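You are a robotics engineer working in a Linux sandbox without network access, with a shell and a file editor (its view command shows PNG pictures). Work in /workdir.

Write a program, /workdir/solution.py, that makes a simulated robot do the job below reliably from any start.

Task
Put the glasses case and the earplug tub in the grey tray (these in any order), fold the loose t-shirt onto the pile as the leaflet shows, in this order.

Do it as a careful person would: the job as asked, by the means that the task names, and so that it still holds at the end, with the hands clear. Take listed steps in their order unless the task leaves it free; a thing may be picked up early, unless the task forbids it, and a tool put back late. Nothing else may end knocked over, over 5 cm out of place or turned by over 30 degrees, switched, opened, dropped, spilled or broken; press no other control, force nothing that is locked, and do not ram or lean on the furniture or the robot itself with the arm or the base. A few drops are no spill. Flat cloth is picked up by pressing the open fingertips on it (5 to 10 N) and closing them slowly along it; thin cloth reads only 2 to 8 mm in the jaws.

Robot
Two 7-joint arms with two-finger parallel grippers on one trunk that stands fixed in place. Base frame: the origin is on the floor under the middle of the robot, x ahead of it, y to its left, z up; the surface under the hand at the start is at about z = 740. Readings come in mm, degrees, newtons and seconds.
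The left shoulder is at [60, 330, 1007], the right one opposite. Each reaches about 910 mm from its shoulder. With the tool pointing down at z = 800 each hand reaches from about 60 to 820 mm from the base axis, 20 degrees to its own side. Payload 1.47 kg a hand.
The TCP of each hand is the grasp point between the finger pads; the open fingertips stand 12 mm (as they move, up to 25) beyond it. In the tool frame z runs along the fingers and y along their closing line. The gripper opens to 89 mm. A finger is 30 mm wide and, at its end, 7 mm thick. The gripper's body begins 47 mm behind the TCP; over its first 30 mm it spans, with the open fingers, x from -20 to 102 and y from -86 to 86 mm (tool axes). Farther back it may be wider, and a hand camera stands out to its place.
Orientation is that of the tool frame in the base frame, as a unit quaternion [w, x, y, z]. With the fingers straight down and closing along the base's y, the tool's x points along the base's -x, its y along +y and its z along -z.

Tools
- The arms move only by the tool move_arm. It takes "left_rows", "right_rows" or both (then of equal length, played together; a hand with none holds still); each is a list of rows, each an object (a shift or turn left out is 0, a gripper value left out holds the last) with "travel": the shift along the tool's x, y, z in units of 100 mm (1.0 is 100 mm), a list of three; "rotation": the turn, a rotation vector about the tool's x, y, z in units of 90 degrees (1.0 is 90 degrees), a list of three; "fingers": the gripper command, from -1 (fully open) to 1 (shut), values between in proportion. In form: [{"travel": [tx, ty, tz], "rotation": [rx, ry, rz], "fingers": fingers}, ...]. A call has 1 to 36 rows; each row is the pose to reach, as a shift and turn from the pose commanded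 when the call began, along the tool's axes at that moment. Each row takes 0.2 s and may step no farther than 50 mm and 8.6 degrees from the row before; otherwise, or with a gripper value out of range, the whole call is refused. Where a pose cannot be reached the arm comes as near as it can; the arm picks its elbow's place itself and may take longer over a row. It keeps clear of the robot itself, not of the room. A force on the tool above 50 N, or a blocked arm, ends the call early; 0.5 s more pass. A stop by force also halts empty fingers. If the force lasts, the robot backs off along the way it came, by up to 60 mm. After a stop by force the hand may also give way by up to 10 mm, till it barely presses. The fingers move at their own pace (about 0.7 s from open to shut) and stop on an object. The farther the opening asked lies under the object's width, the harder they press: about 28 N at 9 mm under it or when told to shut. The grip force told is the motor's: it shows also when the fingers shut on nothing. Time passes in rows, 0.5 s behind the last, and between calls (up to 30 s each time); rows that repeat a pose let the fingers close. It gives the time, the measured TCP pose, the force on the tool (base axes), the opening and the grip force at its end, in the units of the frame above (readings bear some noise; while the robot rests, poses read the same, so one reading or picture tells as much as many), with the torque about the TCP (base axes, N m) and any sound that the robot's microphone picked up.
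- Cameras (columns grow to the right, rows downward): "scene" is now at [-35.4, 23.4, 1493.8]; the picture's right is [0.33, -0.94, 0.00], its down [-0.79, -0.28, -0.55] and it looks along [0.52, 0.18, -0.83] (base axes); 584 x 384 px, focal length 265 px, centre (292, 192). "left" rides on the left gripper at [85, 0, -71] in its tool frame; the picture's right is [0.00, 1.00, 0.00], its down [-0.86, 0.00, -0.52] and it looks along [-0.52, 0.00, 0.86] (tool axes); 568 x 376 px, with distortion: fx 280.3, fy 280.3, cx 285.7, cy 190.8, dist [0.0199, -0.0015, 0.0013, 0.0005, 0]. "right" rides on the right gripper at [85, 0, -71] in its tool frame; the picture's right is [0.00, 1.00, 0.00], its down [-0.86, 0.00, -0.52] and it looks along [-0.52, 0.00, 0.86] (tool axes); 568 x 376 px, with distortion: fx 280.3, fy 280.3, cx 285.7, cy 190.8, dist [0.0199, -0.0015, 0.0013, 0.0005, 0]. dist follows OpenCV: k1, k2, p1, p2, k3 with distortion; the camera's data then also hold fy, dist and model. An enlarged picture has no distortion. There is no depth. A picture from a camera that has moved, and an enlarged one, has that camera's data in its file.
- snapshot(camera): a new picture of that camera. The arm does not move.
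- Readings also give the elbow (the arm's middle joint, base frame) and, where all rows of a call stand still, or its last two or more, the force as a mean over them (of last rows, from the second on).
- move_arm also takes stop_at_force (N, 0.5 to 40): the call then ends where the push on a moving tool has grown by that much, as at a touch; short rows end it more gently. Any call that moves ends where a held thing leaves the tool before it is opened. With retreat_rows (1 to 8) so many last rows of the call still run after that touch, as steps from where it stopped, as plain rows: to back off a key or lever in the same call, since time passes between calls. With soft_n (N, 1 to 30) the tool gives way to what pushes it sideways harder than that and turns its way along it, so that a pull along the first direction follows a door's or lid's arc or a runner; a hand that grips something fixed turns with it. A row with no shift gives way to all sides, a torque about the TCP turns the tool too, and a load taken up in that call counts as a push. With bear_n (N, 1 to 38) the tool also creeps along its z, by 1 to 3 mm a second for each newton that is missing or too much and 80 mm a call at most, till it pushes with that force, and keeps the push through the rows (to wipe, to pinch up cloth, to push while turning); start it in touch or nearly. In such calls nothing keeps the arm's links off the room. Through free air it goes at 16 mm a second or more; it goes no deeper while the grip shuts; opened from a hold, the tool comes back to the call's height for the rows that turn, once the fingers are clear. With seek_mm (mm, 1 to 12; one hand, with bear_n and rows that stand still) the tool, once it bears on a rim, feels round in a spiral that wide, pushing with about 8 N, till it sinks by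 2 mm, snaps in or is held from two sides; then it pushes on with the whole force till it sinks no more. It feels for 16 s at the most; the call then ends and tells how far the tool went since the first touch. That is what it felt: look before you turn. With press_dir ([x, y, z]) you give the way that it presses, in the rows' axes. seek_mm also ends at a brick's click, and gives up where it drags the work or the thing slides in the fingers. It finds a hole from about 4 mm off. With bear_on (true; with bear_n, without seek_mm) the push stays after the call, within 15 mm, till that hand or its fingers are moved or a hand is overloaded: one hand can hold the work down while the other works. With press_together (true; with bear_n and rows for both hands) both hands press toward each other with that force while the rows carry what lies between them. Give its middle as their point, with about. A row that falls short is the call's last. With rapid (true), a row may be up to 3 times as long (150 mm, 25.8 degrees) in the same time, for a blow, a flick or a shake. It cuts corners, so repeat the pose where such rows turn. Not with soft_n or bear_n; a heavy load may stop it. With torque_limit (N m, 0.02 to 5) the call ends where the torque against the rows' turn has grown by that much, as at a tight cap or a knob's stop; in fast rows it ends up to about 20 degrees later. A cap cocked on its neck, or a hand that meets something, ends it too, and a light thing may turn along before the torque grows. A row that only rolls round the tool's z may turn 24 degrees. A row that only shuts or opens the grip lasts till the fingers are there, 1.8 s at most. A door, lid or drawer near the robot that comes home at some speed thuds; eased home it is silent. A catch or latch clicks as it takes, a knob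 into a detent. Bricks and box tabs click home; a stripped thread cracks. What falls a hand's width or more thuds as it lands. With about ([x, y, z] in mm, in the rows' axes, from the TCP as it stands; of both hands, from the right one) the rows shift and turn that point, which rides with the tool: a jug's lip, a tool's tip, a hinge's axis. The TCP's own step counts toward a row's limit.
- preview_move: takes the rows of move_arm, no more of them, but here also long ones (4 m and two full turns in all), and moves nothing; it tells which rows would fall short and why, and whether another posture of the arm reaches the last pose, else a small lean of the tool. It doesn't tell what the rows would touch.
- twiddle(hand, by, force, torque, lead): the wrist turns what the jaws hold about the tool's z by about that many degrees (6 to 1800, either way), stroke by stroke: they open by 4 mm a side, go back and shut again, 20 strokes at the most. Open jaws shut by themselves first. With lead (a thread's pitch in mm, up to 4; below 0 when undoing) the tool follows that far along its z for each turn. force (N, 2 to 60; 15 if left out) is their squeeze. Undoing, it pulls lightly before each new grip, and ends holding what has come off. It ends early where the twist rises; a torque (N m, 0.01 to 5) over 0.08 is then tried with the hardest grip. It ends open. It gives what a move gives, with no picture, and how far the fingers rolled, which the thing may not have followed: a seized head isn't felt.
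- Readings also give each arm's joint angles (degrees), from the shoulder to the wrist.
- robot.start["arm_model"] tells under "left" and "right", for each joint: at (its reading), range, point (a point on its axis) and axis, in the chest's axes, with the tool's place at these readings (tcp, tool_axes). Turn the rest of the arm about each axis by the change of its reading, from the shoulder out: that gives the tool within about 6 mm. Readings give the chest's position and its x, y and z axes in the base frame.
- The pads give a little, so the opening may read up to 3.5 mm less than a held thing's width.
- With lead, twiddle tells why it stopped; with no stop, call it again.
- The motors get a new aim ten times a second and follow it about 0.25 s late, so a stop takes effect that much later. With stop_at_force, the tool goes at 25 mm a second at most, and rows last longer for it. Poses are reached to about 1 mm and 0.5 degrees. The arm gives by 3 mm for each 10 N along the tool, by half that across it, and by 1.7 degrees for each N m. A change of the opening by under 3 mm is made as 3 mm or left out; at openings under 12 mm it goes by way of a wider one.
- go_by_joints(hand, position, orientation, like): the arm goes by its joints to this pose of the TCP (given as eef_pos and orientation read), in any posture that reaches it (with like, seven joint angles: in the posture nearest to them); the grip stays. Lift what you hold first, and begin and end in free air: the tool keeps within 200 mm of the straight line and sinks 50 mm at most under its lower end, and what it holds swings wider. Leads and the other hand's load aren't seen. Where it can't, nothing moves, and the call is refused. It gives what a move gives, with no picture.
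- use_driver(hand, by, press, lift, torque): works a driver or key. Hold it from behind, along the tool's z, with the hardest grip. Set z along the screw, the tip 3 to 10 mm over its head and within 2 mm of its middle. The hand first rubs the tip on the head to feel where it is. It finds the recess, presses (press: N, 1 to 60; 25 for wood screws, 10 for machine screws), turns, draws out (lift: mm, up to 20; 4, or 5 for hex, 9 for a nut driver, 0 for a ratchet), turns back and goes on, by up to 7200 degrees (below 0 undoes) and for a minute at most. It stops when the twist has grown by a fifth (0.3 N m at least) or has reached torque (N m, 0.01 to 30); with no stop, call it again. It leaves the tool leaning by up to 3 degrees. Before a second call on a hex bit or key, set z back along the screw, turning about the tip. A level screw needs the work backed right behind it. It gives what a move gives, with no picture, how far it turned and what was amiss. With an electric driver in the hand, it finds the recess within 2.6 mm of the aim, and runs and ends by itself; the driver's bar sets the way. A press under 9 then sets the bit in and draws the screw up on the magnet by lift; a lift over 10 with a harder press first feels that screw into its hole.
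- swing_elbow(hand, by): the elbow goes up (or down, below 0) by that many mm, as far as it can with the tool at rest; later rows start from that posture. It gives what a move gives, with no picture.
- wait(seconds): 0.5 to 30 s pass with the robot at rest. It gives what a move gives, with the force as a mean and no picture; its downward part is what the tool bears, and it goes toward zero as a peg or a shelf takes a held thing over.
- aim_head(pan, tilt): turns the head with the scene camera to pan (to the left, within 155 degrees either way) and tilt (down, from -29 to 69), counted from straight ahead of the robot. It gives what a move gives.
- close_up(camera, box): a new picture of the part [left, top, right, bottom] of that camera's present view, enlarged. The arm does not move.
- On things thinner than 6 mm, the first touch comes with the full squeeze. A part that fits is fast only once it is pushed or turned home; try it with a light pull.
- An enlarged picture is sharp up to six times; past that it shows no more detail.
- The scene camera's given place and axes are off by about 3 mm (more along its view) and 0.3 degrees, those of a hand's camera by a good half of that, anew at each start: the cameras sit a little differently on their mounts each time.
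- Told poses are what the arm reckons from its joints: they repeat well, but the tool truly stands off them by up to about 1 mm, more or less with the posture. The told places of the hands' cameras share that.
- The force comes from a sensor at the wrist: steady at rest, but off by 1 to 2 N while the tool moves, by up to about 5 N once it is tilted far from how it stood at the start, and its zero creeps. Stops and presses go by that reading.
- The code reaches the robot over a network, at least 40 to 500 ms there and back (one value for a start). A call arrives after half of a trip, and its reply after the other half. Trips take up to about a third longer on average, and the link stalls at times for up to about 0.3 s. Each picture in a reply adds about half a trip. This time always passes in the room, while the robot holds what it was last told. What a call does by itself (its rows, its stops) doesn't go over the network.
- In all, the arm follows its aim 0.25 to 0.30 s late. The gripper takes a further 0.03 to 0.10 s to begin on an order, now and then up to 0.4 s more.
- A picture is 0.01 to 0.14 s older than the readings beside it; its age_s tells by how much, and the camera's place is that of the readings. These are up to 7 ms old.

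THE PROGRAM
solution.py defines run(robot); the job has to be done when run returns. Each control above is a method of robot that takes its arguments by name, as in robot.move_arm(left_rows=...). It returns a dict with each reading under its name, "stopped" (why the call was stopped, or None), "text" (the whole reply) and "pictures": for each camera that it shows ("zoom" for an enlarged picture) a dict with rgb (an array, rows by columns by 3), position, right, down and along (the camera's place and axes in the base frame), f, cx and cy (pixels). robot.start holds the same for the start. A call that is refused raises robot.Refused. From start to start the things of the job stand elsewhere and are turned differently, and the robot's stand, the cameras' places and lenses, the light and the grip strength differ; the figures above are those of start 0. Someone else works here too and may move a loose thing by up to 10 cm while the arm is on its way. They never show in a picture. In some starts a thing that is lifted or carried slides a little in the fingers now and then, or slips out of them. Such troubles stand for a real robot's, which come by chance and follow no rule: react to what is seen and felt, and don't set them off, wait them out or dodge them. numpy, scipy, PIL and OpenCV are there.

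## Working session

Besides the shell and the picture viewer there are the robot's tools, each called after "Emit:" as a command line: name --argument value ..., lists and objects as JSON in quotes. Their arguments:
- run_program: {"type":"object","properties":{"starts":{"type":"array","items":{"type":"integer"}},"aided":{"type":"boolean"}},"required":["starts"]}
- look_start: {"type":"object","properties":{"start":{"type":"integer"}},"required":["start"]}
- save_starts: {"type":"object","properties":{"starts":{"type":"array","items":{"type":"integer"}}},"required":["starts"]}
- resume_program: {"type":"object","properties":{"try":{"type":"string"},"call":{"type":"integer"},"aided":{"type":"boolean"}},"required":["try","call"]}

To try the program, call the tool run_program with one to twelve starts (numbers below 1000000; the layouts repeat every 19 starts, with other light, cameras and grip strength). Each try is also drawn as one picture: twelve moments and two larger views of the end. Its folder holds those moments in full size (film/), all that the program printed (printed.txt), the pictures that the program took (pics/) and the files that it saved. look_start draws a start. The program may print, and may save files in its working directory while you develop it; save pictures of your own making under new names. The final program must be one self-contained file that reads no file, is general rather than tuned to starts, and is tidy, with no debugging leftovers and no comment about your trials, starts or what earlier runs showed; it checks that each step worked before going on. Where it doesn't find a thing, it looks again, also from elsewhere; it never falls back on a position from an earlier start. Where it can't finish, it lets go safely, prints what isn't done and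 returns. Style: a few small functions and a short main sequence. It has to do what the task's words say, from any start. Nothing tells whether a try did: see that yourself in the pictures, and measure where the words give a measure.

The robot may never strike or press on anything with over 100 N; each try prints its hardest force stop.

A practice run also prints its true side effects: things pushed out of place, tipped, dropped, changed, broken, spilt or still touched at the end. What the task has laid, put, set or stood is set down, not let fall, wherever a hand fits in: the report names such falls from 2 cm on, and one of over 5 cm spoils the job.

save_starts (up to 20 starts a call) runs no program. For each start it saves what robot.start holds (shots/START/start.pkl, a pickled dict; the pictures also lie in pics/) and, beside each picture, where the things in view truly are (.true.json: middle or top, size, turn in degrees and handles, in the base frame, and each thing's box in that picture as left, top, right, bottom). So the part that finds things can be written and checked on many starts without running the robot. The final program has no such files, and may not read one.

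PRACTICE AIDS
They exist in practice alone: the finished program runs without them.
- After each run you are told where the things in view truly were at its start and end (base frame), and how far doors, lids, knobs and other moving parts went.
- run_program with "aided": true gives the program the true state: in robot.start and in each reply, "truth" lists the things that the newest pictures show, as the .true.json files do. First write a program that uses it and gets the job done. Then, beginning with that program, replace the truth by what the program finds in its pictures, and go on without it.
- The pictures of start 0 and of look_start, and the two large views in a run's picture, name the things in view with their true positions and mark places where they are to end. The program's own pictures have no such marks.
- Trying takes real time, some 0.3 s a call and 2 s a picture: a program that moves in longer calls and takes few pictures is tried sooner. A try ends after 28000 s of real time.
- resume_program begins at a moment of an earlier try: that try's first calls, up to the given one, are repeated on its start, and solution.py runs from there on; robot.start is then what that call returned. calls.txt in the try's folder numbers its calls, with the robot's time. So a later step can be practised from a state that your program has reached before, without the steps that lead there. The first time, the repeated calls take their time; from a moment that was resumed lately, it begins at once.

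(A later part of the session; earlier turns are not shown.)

View /tmp/a.png

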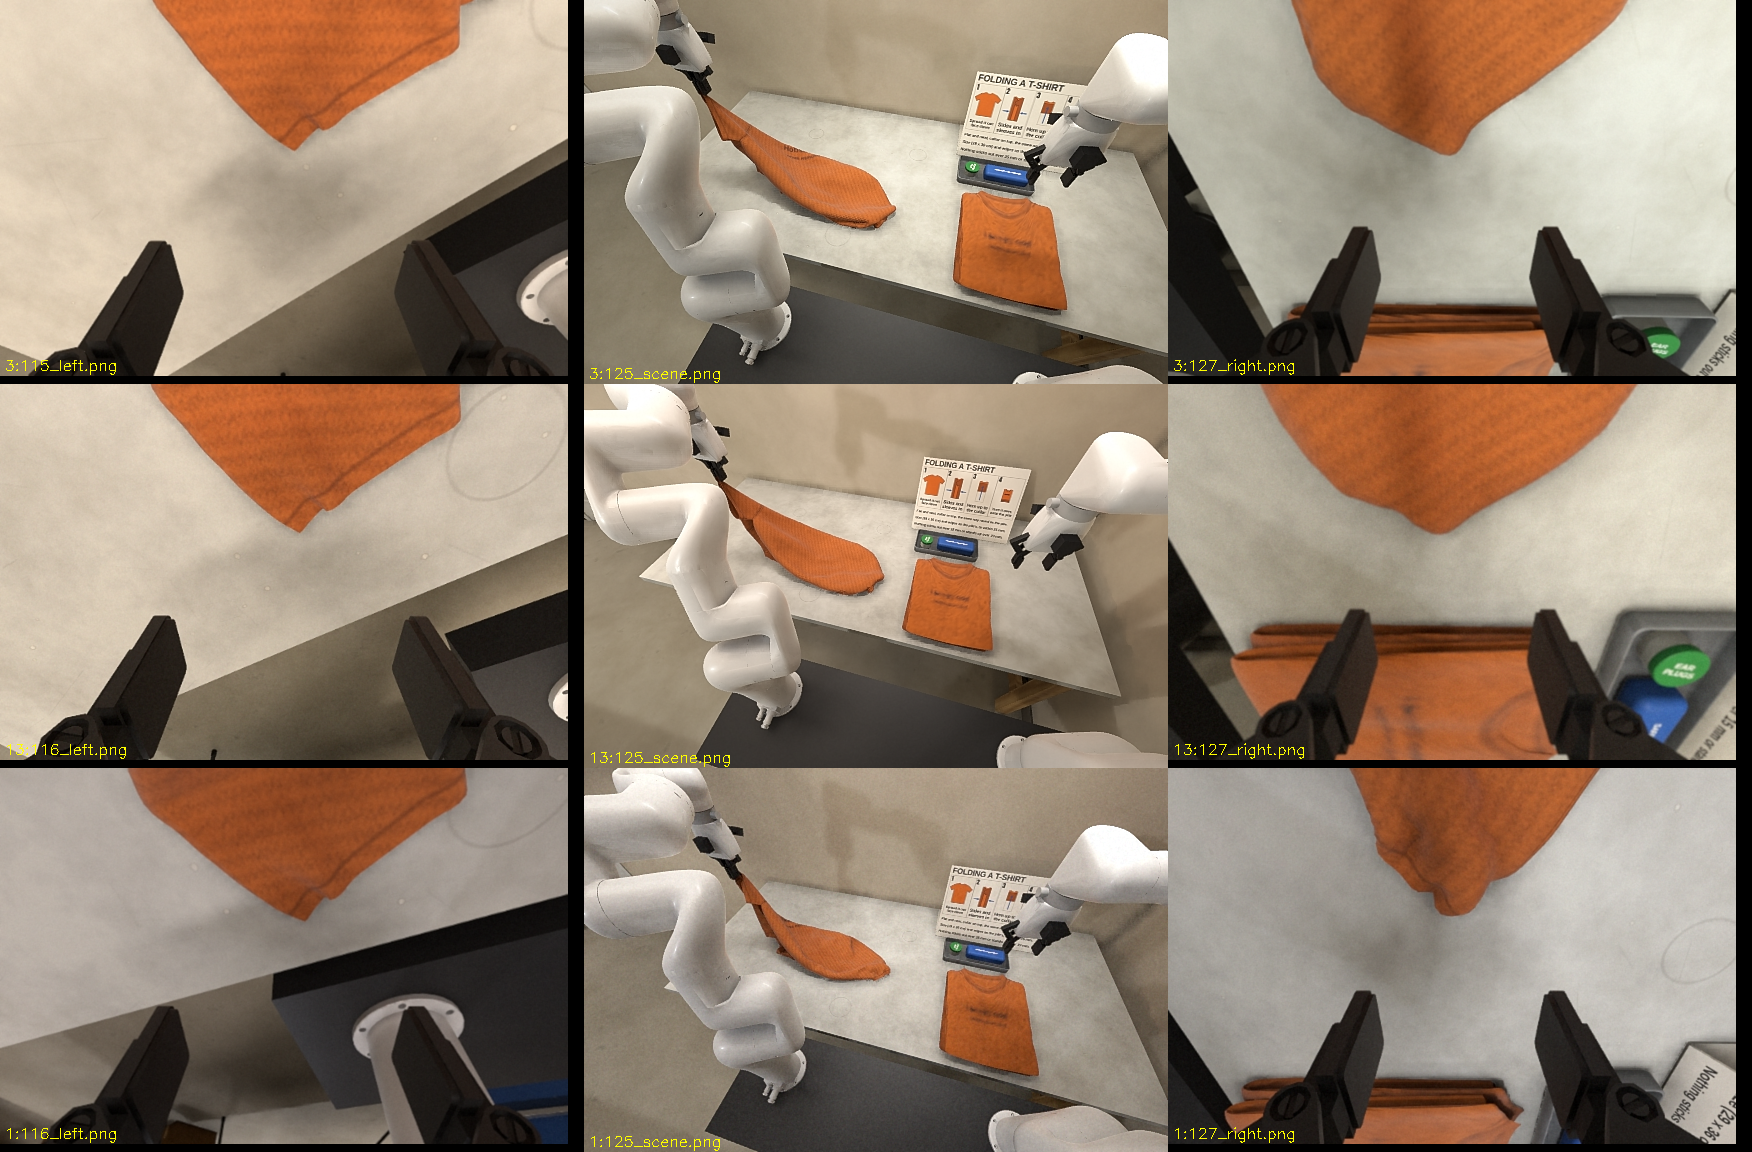

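```bash
cd /workdir; ls; ls dev dev/src; wc -l dev/src/*; cat dev/src/a_head.py dev/src/b_vision.py
```

```text
dev
pics
runs
shots
solution.py
start0
dev:
build.py
kin.py
lg.py
lib0.py
pics.py
relief.py
src
src_027
stages.py
t_vis.py
tops.py
variants.py
vis.py
zooms.py

dev/src:
a_head.py
b_vision.py
c_motion.py
d_tray.py
e_shirt.py
z_dev.py
   51 dev/src/a_head.py
  214 dev/src/b_vision.py
  182 dev/src/c_motion.py
   93 dev/src/d_tray.py
  282 dev/src/e_shirt.py
   76 dev/src/z_dev.py
  898 total
"""Puts the earplug tub and the glasses case in the tray, then folds the loose t-shirt onto the pile.

Lengths are in mm and angles in degrees, in the base frame. The shirt is folded on the free part of the
table, left of the pile, with its collar to the left.
"""
from collections import namedtuple

import cv2
import numpy as np
from scipy.ndimage import binary_fill_holes, map_coordinates
from scipy.optimize import least_squares
from scipy.spatial.transform import Rotation

LEFT, RIGHT = HANDS = ("left", "right")
TABLE_Z, PILE_Z = 740.0, 779.0
PILE_LENGTH, PILE_WIDTH = 362.0, 286.0
TRAY_LENGTH, TRAY_WIDTH, TRAY_RIM_Z, TRAY_FLOOR_Z = 260.0, 120.0, 770.0, 744.0

# One half of the flat shirt's outline, as (distance from the collar, distance from the middle line).
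NECK, SHOULDER, SLEEVE, CUFF, ARMPIT, HEM = np.array(
    [[0, 77], [59, 210], [188, 358], [299, 289], [284, 240], [682, 236]], float)


class Setback(Exception):
    """A step did not work out; the message says what was seen or felt."""


def unit(angle):
    return np.array([np.cos(np.radians(angle)), np.sin(np.radians(angle))])


def bearing(vector):
    return np.degrees(np.arctan2(vector[1], vector[0]))


def nearest_turn(angle, to, period=360):
    return to + (angle - to + period / 2) % period - period / 2


class Frame(namedtuple("Frame", "origin angle")):
    """A place and a direction on the table; its points are given as (along, to the left)."""

    def axes(self):
        return np.array([unit(self.angle), unit(self.angle + 90)])

    def at(self, points):
        return self.origin + np.asarray(points, float) @ self.axes()

    def local(self, points):
        return (np.asarray(points, float) - self.origin) @ self.axes().T


# ---------------------------------------------------------------- seeing

CELL = 2.0
GRID = np.stack(np.meshgrid(np.arange(60, 1160, CELL), np.arange(-700, 1200, CELL), indexing="ij"), -1)


def project(picture, points):
    """Pixel positions of points in the base frame."""
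    rays = points - picture["position"]
    depth = np.maximum(rays @ picture["along"], 1.0)
    x = np.clip(rays @ picture["right"] / depth, -2, 2)
    y = np.clip(rays @ picture["down"] / depth, -2, 2)
    k1, k2, p1, p2, k3 = picture.get("dist", np.zeros(5))
    r2 = x * x + y * y
    radial = 1 + r2 * (k1 + r2 * (k2 + r2 * k3))
    x, y = x * radial + 2 * p1 * x * y + p2 * (r2 + 2 * x * x), y * radial + p1 * (r2 + 2 * y * y) + 2 * p2 * x * y
    return np.stack([picture["cx"] + picture["f"] * x, picture["cy"] + picture.get("fy", picture["f"]) * y], -1)


def from_above(picture, z):
    """The picture's colours on the table grid, as if all lay at height z; black where it doesn't see."""
    pixels = project(picture, np.dstack([GRID, np.full(GRID.shape[:2], z)])).astype(np.float32) - 0.5
    smooth = cv2.GaussianBlur(picture["rgb"].astype(np.float32), (0, 0), 0.7)
    return np.moveaxis(cv2.remap(smooth, pixels, None, cv2.INTER_LINEAR), -1, 0)


def sample(values, points):
    """The values of a map on the table grid at these points."""
    return map_coordinates(values, ((points - GRID[0, 0]) / CELL).T, order=1, mode="nearest", output=float)


def is_orange(r, g, b):
    return (r > 40) & (g < 0.72 * r) & (b < 0.56 * r)


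def is_blue(r, g, b):
    return (b > 35) & (r < 0.62 * b) & (g < 0.9 * b)


def is_green(r, g, b):
    return (g > 35) & (r < 0.78 * g) & (b < 0.82 * g)


def is_dark_grey(r, g, b):
    bright, dim = np.maximum.reduce([r, g, b]), np.minimum.reduce([r, g, b])
    grey = (bright > 0) & (dim > 0.65 * bright)
    return grey & (g < 0.74 * np.median(g[grey])) if grey.any() else grey


def within(frame, along, across):
    """Mask of a rectangle in a frame, given by its two ranges."""
    a, b = np.moveaxis(frame.local(GRID), -1, 0)
    return (a > along[0]) & (a < along[1]) & (b > across[0]) & (b < across[1])


def near(point, radius):
    return np.linalg.norm(GRID - point, axis=-1) < radius


def morph(mask, operation, size):
    kernel = cv2.getStructuringElement(cv2.MORPH_ELLIPSE, (int(size / CELL) | 1,) * 2)
    return cv2.morphologyEx(mask.astype(np.uint8), operation, kernel) > 0


def largest(mask):
    """The largest patch of a mask, with its holes filled."""
    count, labels, stats, _ = cv2.connectedComponentsWithStats(mask.astype(np.uint8))
    if count < 2:
        return mask
    return binary_fill_holes(labels == 1 + np.argmax(stats[1:, cv2.CC_STAT_AREA]))


def area(mask):
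    return mask.sum() * CELL ** 2


def footprint(picture, colour, low, high):
    """Where an upright thing of that colour stands that reaches from height low to height high."""
    return colour(*from_above(picture, low)) & colour(*from_above(picture, high))


def bounding_box(mask):
    """Frame in the middle of a mask's smallest rectangle, along its long side; and its length and width."""
    middle, (length, width), angle = cv2.minAreaRect(GRID[mask].astype(np.float32))
    if length < width:
        length, width, angle = width, length, angle + 90
    return Frame(np.array(middle), angle), length + CELL, width + CELL


def corner(mask, direction):
    """The mask's outermost corner in a direction, as a frame that points into the mask."""
    points = GRID[mask]
    if len(points) < 100:
        raise Setback("no cloth where a corner should be")
    height = points @ unit(direction)
    tip = points[height > height.max() - 1.5].mean(0)
    return Frame(tip, bearing(points[np.linalg.norm(points - tip, axis=1) < 50].mean(0) - tip))


def trace(*corners, spacing=12):
    """Evenly spaced points along a chain of corners."""
    return np.vstack([np.linspace(p, q, int(np.linalg.norm(np.subtract(q, p)) / spacing) + 1, endpoint=False)
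                      for p, q in zip(corners, corners[1:])])


def fit_outline(mask, outline, guesses):
    """The frame in which an outline lies best on the mask's edge, and the share of it within 12 mm of that."""
    inside = mask.astype(np.uint8)
    depth = cv2.distanceTransform(inside, cv2.DIST_L2, 5) - cv2.distanceTransform(1 - inside, cv2.DIST_L2, 5)
    depth = CELL * (depth - 0.5 * np.sign(depth))

    def gaps(p):
        return sample(depth, Frame(p[:2], p[2]).at(outline))

    def refine(guess):
        p = np.array([*guess.origin, guess.angle])
        for scale in (30, 5):
            result = least_squares(gaps, p, loss="cauchy", f_scale=scale, x_scale=[1, 1, 0.2], max_nfev=40)
            p = result.x
        return result

    best = min(map(refine, guesses), key=lambda result: result.cost)
    return Frame(best.x[:2], best.x[2]), np.mean(np.abs(best.fun) < 12)


def find_pile(picture):
    """Frame in the middle of the pile, pointing to its collar."""
    solid = morph(footprint(picture, is_orange, TABLE_Z + 10, PILE_Z - 3), cv2.MORPH_OPEN, 6)
    solid = binary_fill_holes(morph(solid, cv2.MORPH_CLOSE, 14)).astype(np.float32)
    cover = [cv2.blur(solid, (int((PILE_WIDTH + rim) / CELL), int((PILE_LENGTH + rim) / CELL))) for rim in (-20, 40)]
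    middle = GRID[np.unravel_index(np.argmax(cover[0] - 0.7 * cover[1]), solid.shape)]
    x, y = PILE_LENGTH / 2 - 5, PILE_WIDTH / 2 - 4
    outline = trace((x - 45, y), (-x, y), (-x, -y), (x - 45, -y))
    pile, match = fit_outline(solid > 0, outline, [Frame(middle, angle) for angle in (-12, 0, 12)])
    return pile if match > 0.6 else None


def find_tray(picture, pile):
    """Frame in the middle of the tray, along it and pointing left."""
    def outlined(r, g, b):
        dark = is_dark_grey(r, g, b) | is_green(r, g, b) | is_blue(r, g, b)
        return binary_fill_holes(morph(dark & (GRID[..., 0] > pile.origin[0] - PILE_LENGTH / 2), cv2.MORPH_CLOSE, 8))

    solid = morph(footprint(picture, outlined, TABLE_Z + 2, TRAY_RIM_Z), cv2.MORPH_OPEN, 50)
    count, labels = cv2.connectedComponents(solid.astype(np.uint8))
    for label in range(1, count):
        tray, length, width = bounding_box(labels == label)
        if abs(length - TRAY_LENGTH) < 25 and abs(width - TRAY_WIDTH) < 22:
            return Frame(tray.origin, nearest_turn(tray.angle, 90, 180))
    return None


def fit_tray(picture, tray):
    """The frame near a first estimate in which the picture steps from dark to light all round the tray's rim."""
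    light = np.log(from_above(picture, TRAY_RIM_Z).sum(0) + 10)
    half = np.array([TRAY_LENGTH, TRAY_WIDTH]) / 2 - 2
    rim = trace((1, 1), (-1, 1), (-1, -1), (1, -1), (1, 1), spacing=0.12)

    def contrast(frame):
        return np.clip(sample(light, frame.at(rim * (half + 3))) - sample(light, frame.at(rim * (half - 3))), 0, 0.4).sum()

    for step in (4, 1):
        shifts = step * np.arange(-5, 6)
        tray = max((Frame(tray.origin + (x, y), tray.angle + turn) for x in shifts for y in shifts
                    for turn in step * np.arange(-1, 1.1, 0.5)), key=contrast)
    return tray


Thing = namedtuple("Thing", "name colour low high length width place")
TUB = Thing("earplug tub", is_green, 26, 34, 50, 50, 84)
CASE = Thing("glasses case", is_blue, 10, 33, 148, 53, -36)


def find_thing(picture, thing, pile):
    """Frame in the middle of a thing, and the height it stands at; its colour shows from low to high above that."""
    for floor in (PILE_Z, TRAY_FLOOR_Z):
        solid = footprint(picture, thing.colour, floor + thing.low, floor + thing.high)
        solid = largest(morph(solid, cv2.MORPH_CLOSE, 14))
        if area(solid) > 0.35 * thing.length * thing.width:
            place = bounding_box(solid)[0]
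            if floor != PILE_Z or np.all(np.abs(pile.local(place.origin)) < [PILE_LENGTH / 2, PILE_WIDTH / 2]):
                return place, floor
    return None, None


def cloth_mask(picture, pile, around=None):
    """The loose shirt on the table, or its part within a hand's breadth of a point."""
    free = (GRID[..., 0] > pile.origin[0] - 215) & ~within(pile, (-215, 235), (-200, PILE_WIDTH / 2 + 8))
    mask = morph(is_orange(*from_above(picture, TABLE_Z + 4)) & free, cv2.MORPH_CLOSE, 8)
    return largest(morph(mask if around is None else mask & near(around, 110), cv2.MORPH_OPEN, 6))


def find_shirt(mask):
    """Frame at the collar, pointing to the hem, of a shirt whose far side lies flat; else None."""
    guesses = [Frame(corner(mask, angle + 35).origin - Frame(0, angle).at(HEM), angle) for angle in range(-150, -80, 15)]
    shirt, match = fit_outline(mask, trace(NECK, SHOULDER, SLEEVE, CUFF, ARMPIT, HEM), guesses)
    return shirt if match > 0.65 else None


def print_contrast(picture, shirt, z):
    """How much darker than the cloth the darkest spots are where the front of the shirt bears its print."""
    red = from_above(picture, z)[0]
    shade = (red / np.maximum(cv2.morphologyEx(red, cv2.MORPH_CLOSE, np.ones((13, 13))), 1))
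    return 1 - np.percentile(shade[within(shirt, (125, 185), (-70, 70))], 8)


def end_point(mask, strip, side):
    """The point on the end of a strip that lies a finger's breadth in from its left (1) or right (-1) side."""
    if area(mask) < 3000:
        raise Setback("no cloth where the end of the shirt should be")
    along, across = strip.local(GRID[mask]).T * [[1], [side]]
    lane = across[along > along.max() - 70].max() - 28
    return strip.at((along[np.abs(across - lane) < 12].max(), side * lane))
```

```bash
cd /workdir; cat dev/src/c_motion.py dev/src/d_tray.py
```

```text
# ---------------------------------------------------------------- moving

SHOULDERS = {LEFT: np.array([60.0, 330, 1007]), RIGHT: np.array([60.0, -330, 1007])}
TIP = 24.0  # how far the shut fingertips stand beyond the TCP
WRIST_NEAREST, WRIST_FARTHEST, TIP_FARTHEST = 170.0, 622.0, 875.0
UP = np.array([0, 0, 1.0, 0, 0, 0])


def aim(point, z, heading, lean=(0, 0)):
    """A hand's pose: the fingertips' place, the side that its camera is on, and how the fingers lean from upright."""
    return np.array([*point, z, heading, *lean], float)


HOME = {LEFT: aim((450, 400), 1030, 10), RIGHT: aim((450, -250), 1030, 10)}
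PARKED = {LEFT: aim((280, 700), 1056, 40), RIGHT: aim((290, -450), 1100, -10)}


def leaned(lean):
    lean = np.atleast_2d(lean)
    return Rotation.from_rotvec(np.c_[lean[:, 1], -lean[:, 0], np.zeros(len(lean))], degrees=True)


def outward(hand, point):
    return bearing(point[:2] - SHOULDERS[hand][:2])


def in_reach(hand, target, direction=None, margin=0):
    """The aim with the least added lean, outward or in the given direction, at which the wrist can be there."""
    out = unit(outward(hand, target))
    extras = np.arange(-40, 110, 0.25)
    leans = target[4:] + extras[:, None] * (out if direction is None else unit(direction))
    wrists = target[:3] + leaned(leans).apply([*(-76 * out), 271]) - SHOULDERS[hand]
    distance = np.linalg.norm(wrists, axis=1)
    excess = np.max([WRIST_NEAREST - distance, 90 - wrists[:, :2] @ out, distance - WRIST_FARTHEST], axis=0)
    excess = np.maximum(excess + margin, 0)
    return np.r_[target[:4], leans[np.argmin(10 * excess + np.abs(extras))]]


def drawn_in(hand, target):
    """The aim, no farther ahead than the hand can stretch."""
    _, y, z = target[:3] - SHOULDERS[hand]
    return np.r_[min(target[0], SHOULDERS[hand][0] + np.sqrt(max(TIP_FARTHEST ** 2 - y * y - z * z, 0))), target[1:]]


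def tool_poses(hand, aims):
    """TCP places and orientations for a list of aims."""
    aims = np.array([in_reach(hand, target) for target in aims])
    turns = leaned(aims[:, 4:]) * Rotation.from_euler("xz", np.c_[np.full(len(aims), 180), aims[:, 3]], degrees=True)
    return aims[:, :3] - turns.apply([0, 0, TIP]), turns


def in_rows(starts, ends, step):
    """Aims for the rows of a straight move of one or both hands, each row as long as is allowed."""
    shares = np.linspace(0, 1, 25)
    effort = np.full(len(shares) - 1, 1e-6)
    for hand in ends:
        places, turns = tool_poses(hand, starts[hand] + np.outer(shares, ends[hand] - starts[hand]))
        effort = np.maximum.reduce([effort, np.linalg.norm(np.diff(places, axis=0), axis=1) / step,
                                    np.degrees((turns[:-1].inv() * turns[1:]).magnitude()) / 7.5])
    total = np.r_[0, np.cumsum(effort)]
    rows = np.interp(np.linspace(0, total[-1], int(total[-1]) + 2)[1:], total, shares)
    return [{hand: starts[hand] + share * (ends[hand] - starts[hand]) for hand in ends} for share in rows]


def within_row_limits(steps):
    """Each hand's shifts and turns, with rows put in wherever a step would be too long for one row."""
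    paths = {hand: np.r_[np.zeros((1, 6)), rows] for hand, rows in steps.items()}
    sizes = [np.linalg.norm(np.diff(path, axis=0).reshape(-1, 2, 3), axis=2) / (49.5, 8.5) for path in paths.values()]
    counts = np.max(sizes, axis=(0, 2)).astype(int) + 1
    return {hand: np.vstack([np.linspace(p, q, count + 1)[1:] for p, q, count in zip(path, path[1:], counts)])
            for hand, path in paths.items()}


class Arms:
    """Both arms, with the aims and finger openings that they were last given."""

    def __init__(self, robot):
        self.robot, self.reading, self.aims = robot, robot.start, {}
        self.openings = {hand: self.width(hand) for hand in HANDS}

    def width(self, hand):
        return self.reading[hand + "_gripper_width"]

    def has_cloth(self, hand):
        return self.openings[hand] == 0 and self.width(hand) > 0.6

    def pose(self, hand):
        turn = Rotation.from_quat(np.roll(self.reading[hand + "_orientation"], -1))
        return np.array(self.reading[hand + "_eef_pos"], float), turn

    def tip(self, hand):
        place, turn = self.pose(hand)
        return place + turn.apply([0, 0, TIP])

    def set_posture(self, hand, target):
        """Goes to an aim by the joints, with the elbow up."""
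        (place,), turns = tool_poses(hand, [target])
        side = 1 if hand == RIGHT else -1
        swing, far = outward(hand, place), np.linalg.norm((place - SHOULDERS[hand])[:2])
        like = [side * swing, -85 + far / 5, 0, 205 - far / 4, 0, 80, side * (swing - target[3])]
        self.reading = self.robot.go_by_joints(hand=hand, position=place.tolist(), like=[float(a) for a in like],
                                               orientation=np.roll(turns.as_quat()[0], 1).tolist())
        self.aims[hand] = target

    def send(self, steps, **options):
        """One call; steps holds for each hand its rows as (shift, turn, opening)."""
        rows = {hand + "_rows": [{"travel": (np.asarray(shift) / 100).tolist(), "rotation": (np.asarray(turn) / 90).tolist(),
                                  "fingers": float(np.clip(1 - opening / 44.5, -1, 1))}
                                 for shift, turn, opening in steps[hand]] for hand in steps}
        self.reading = self.robot.move_arm(**rows, **options)

    def play(self, rows, **options):
        """Plays rows of aims from where the hands are; returns how many of them were done."""
        steps, places = {}, {}
        for hand in rows[0]:
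            place, turn = self.pose(hand)
            places[hand], turns = tool_poses(hand, [row[hand] for row in rows])
            steps[hand] = np.c_[turn.inv().apply(places[hand] - place), (turn.inv() * turns).as_rotvec(degrees=True)]
        self.send({hand: [(row[:3], row[3:], self.openings[hand]) for row in path[:36]]
                   for hand, path in within_row_limits(steps).items()}, **options)
        miss = np.max([np.linalg.norm(places[hand] - self.pose(hand)[0], axis=1) for hand in places], axis=0)
        done = len(rows) if miss[-1] < 8 else int(np.argmin(miss))
        self.aims.update(rows[max(done - 1, 0)])
        return done

    def move(self, *goals, step=45):
        """Moves through goals, each with an aim for one hand or both."""
        rows, starts = [], dict(self.aims)
        for goal in goals:
            rows += in_rows(starts, goal, step)
            starts.update(goal)
        stalls = 0
        while rows:
            done = self.play(rows[:35])
            rows, stalls = rows[done:], stalls + (done < min(3, len(rows)))
            if any(self.openings[hand] == 0 and not self.has_cloth(hand) for hand in HANDS):
                raise Setback("a hand holds no cloth")
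            if stalls > 2 or "force" in (self.reading["stopped"] or ""):
                raise Setback(f"an arm stopped short: {self.reading['stopped'] or 'out of reach'}")

    def feel_down(self, hand, z, force):
        """Lowers a hand to height z or until it touches; tells whether it touched."""
        target = self.aims[hand] + (z - self.aims[hand][2]) * UP
        self.play(in_rows(self.aims, {hand: target}, 8), stop_at_force=force)
        self.aims[hand] = np.r_[self.tip(hand), target[3:]]
        return self.reading["stopped"] is not None

    def fingers(self, hands, opening, rows=1, **options):
        """Opens or shuts the fingers on the spot, evenly over so many rows."""
        still = np.zeros(3)
        self.send({hand: [(still, still, w) for w in np.linspace(self.openings[hand], opening, rows + 1)[1:]]
                   for hand in hands}, **options)
        self.openings.update(dict.fromkeys(hands, opening))

    def rise(self, hands, z):
        self.move({hand: self.aims[hand] + max(z - self.aims[hand][2], 0) * UP for hand in hands})

    def straighten_up(self):
        """Brings both arms home with their elbows up, a posture that they lose in long work near the shoulders."""
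        for hand in (RIGHT, LEFT):
            try:
                self.set_posture(hand, HOME[hand])
            except self.robot.Refused:
                self.reading = self.robot.swing_elbow(hand=hand, by=300)

    def go_home(self):
        self.rise(HANDS, TABLE_Z + 140)
        self.move(HOME)
        if any(abs(self.reading[hand + "_joint angles"][2]) > 20 for hand in HANDS):
            self.straighten_up()

    def look(self, camera):
        return self.robot.snapshot(camera=camera)["pictures"][camera]

    def zoom(self, scene, frame, along, across):
        """An enlarged scene picture of a rectangle in a frame."""
        corners = frame.at([(a, b) for a in along for b in across])
        pixels = project(scene, np.c_[corners, np.full(4, TABLE_Z + 20)]).clip(0, scene["rgb"].shape[1::-1])
        box = [int(p) for p in (*pixels.min(0), *pixels.max(0))]
        return self.robot.close_up(camera="scene", box=box)["pictures"]["zoom"]


# ---------------------------------------------------------------- the things for the tray

HEAD_VIEWS = [(15, 52), (0, 48), (-15, 58), (30, 55)]
CARRY_Z = PILE_Z + 14  # the underside of a carried thing, low so that a slip does no harm
GRIP_Z = 6  # the fingertips above that underside


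def search(arms, find, what):
    """Looks from one view after another until find makes something of the scene picture."""
    arms.go_home()
    arms.move(PARKED)
    for pan, tilt in HEAD_VIEWS:
        arms.robot.aim_head(pan=pan, tilt=tilt)
        found = find(arms.look("scene"))
        if found is not None:
            arms.move(HOME)
            return found
    raise Setback(f"the {what} is nowhere to be seen")


def locate_pile(arms):
    """The pile, found in the scene picture and measured with the right hand's camera."""
    pile = search(arms, find_pile, "pile")
    arms.move({RIGHT: aim(pile.at((10, 150)), 1080, 90)})
    return find_pile(arms.look(RIGHT)) or pile


def locate_tray(arms, pile):
    """The tray, found in the scene picture and measured with the right hand's camera."""
    tray = search(arms, lambda scene: find_tray(arms.zoom(scene, pile, (-200, 450), (-300, 300)), pile), "tray")
    arms.move({RIGHT: aim(tray.at((55, 10)), 970, tray.angle)})
    return fit_tray(arms.look(RIGHT), tray)


def grip_heading(thing, place, other):
    """Across the case; for the round tub, so that no finger comes down between it and the other thing."""
    if thing is CASE:
        return nearest_turn(place.angle, 45, 180)
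    if other is None or np.linalg.norm(other.origin - place.origin) > 140:
        return 90
    closest = other.at((np.clip(other.local(place.origin)[0], -50, 50), 0))
    return nearest_turn(bearing(closest - place.origin), 45, 180)


def pick_up(arms, thing, pile, place):
    """Homes in on a thing with the hand's camera, grips it and lifts it."""
    heading = nearest_turn(place.angle, 45, 180) if thing is CASE else 90
    arms.move({RIGHT: aim(place.origin, PILE_Z + 130, heading)})
    arms.fingers([RIGHT], 80)
    for _ in range(6):
        picture = arms.look(RIGHT)
        place, floor = find_thing(picture, thing, pile)
        if place is None:
            raise Setback(f"the {thing.name} is not under the hand")
        heading = grip_heading(thing, place, find_thing(picture, CASE, pile)[0])
        above = aim(place.origin, floor + 65, heading)
        if np.abs(above - arms.aims[RIGHT])[:3].max() < 5:
            break
        arms.move({RIGHT: np.r_[above[:2], arms.aims[RIGHT][2], above[3:]]}, {RIGHT: above})
    if arms.feel_down(RIGHT, floor + GRIP_Z, 6) and arms.tip(RIGHT)[2] > floor + GRIP_Z + 8:
        raise Setback(f"a finger came down on something beside the {thing.name}")
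    arms.fingers([RIGHT], thing.width - 10)
    if abs(arms.width(RIGHT) - thing.width) > 6:
        raise Setback(f"the {thing.name} is not in the fingers")
    arms.rise([RIGHT], CARRY_Z + GRIP_Z)


def set_down(arms, thing, tray):
    """Carries the held thing to its place in the tray, lowers it till it stands and lets go."""
    arms.move({RIGHT: aim(tray.at((thing.place, 0)), CARRY_Z + GRIP_Z, tray.angle)}, step=30)
    if arms.width(RIGHT) < thing.width - 6:
        raise Setback(f"the {thing.name} slipped out of the fingers")
    arms.feel_down(RIGHT, TRAY_FLOOR_Z - 4, 4)
    arms.fingers([RIGHT], thing.width + 13)
    arms.rise([RIGHT], PILE_Z + 120)


def stow(arms, thing, pile):
    """Puts a thing in its place in the tray, until the hand's camera sees it standing there."""
    for attempt in range(6):
        try:
            tray = locate_tray(arms, pile)
            place, _ = find_thing(arms.look(RIGHT), thing, pile)
            if place is not None and np.all(np.abs(tray.local(place.origin) - (thing.place, 0)) < (16, 28)):
                return True
            pick_up(arms, thing, pile, search(arms, lambda scene: find_thing(scene, thing, pile)[0], thing.name))
            set_down(arms, thing, tray)
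        except Setback as setback:
            print(f"Trying the {thing.name} again: {setback}.")
            arms.fingers([RIGHT], thing.width + 13)
    return False
```

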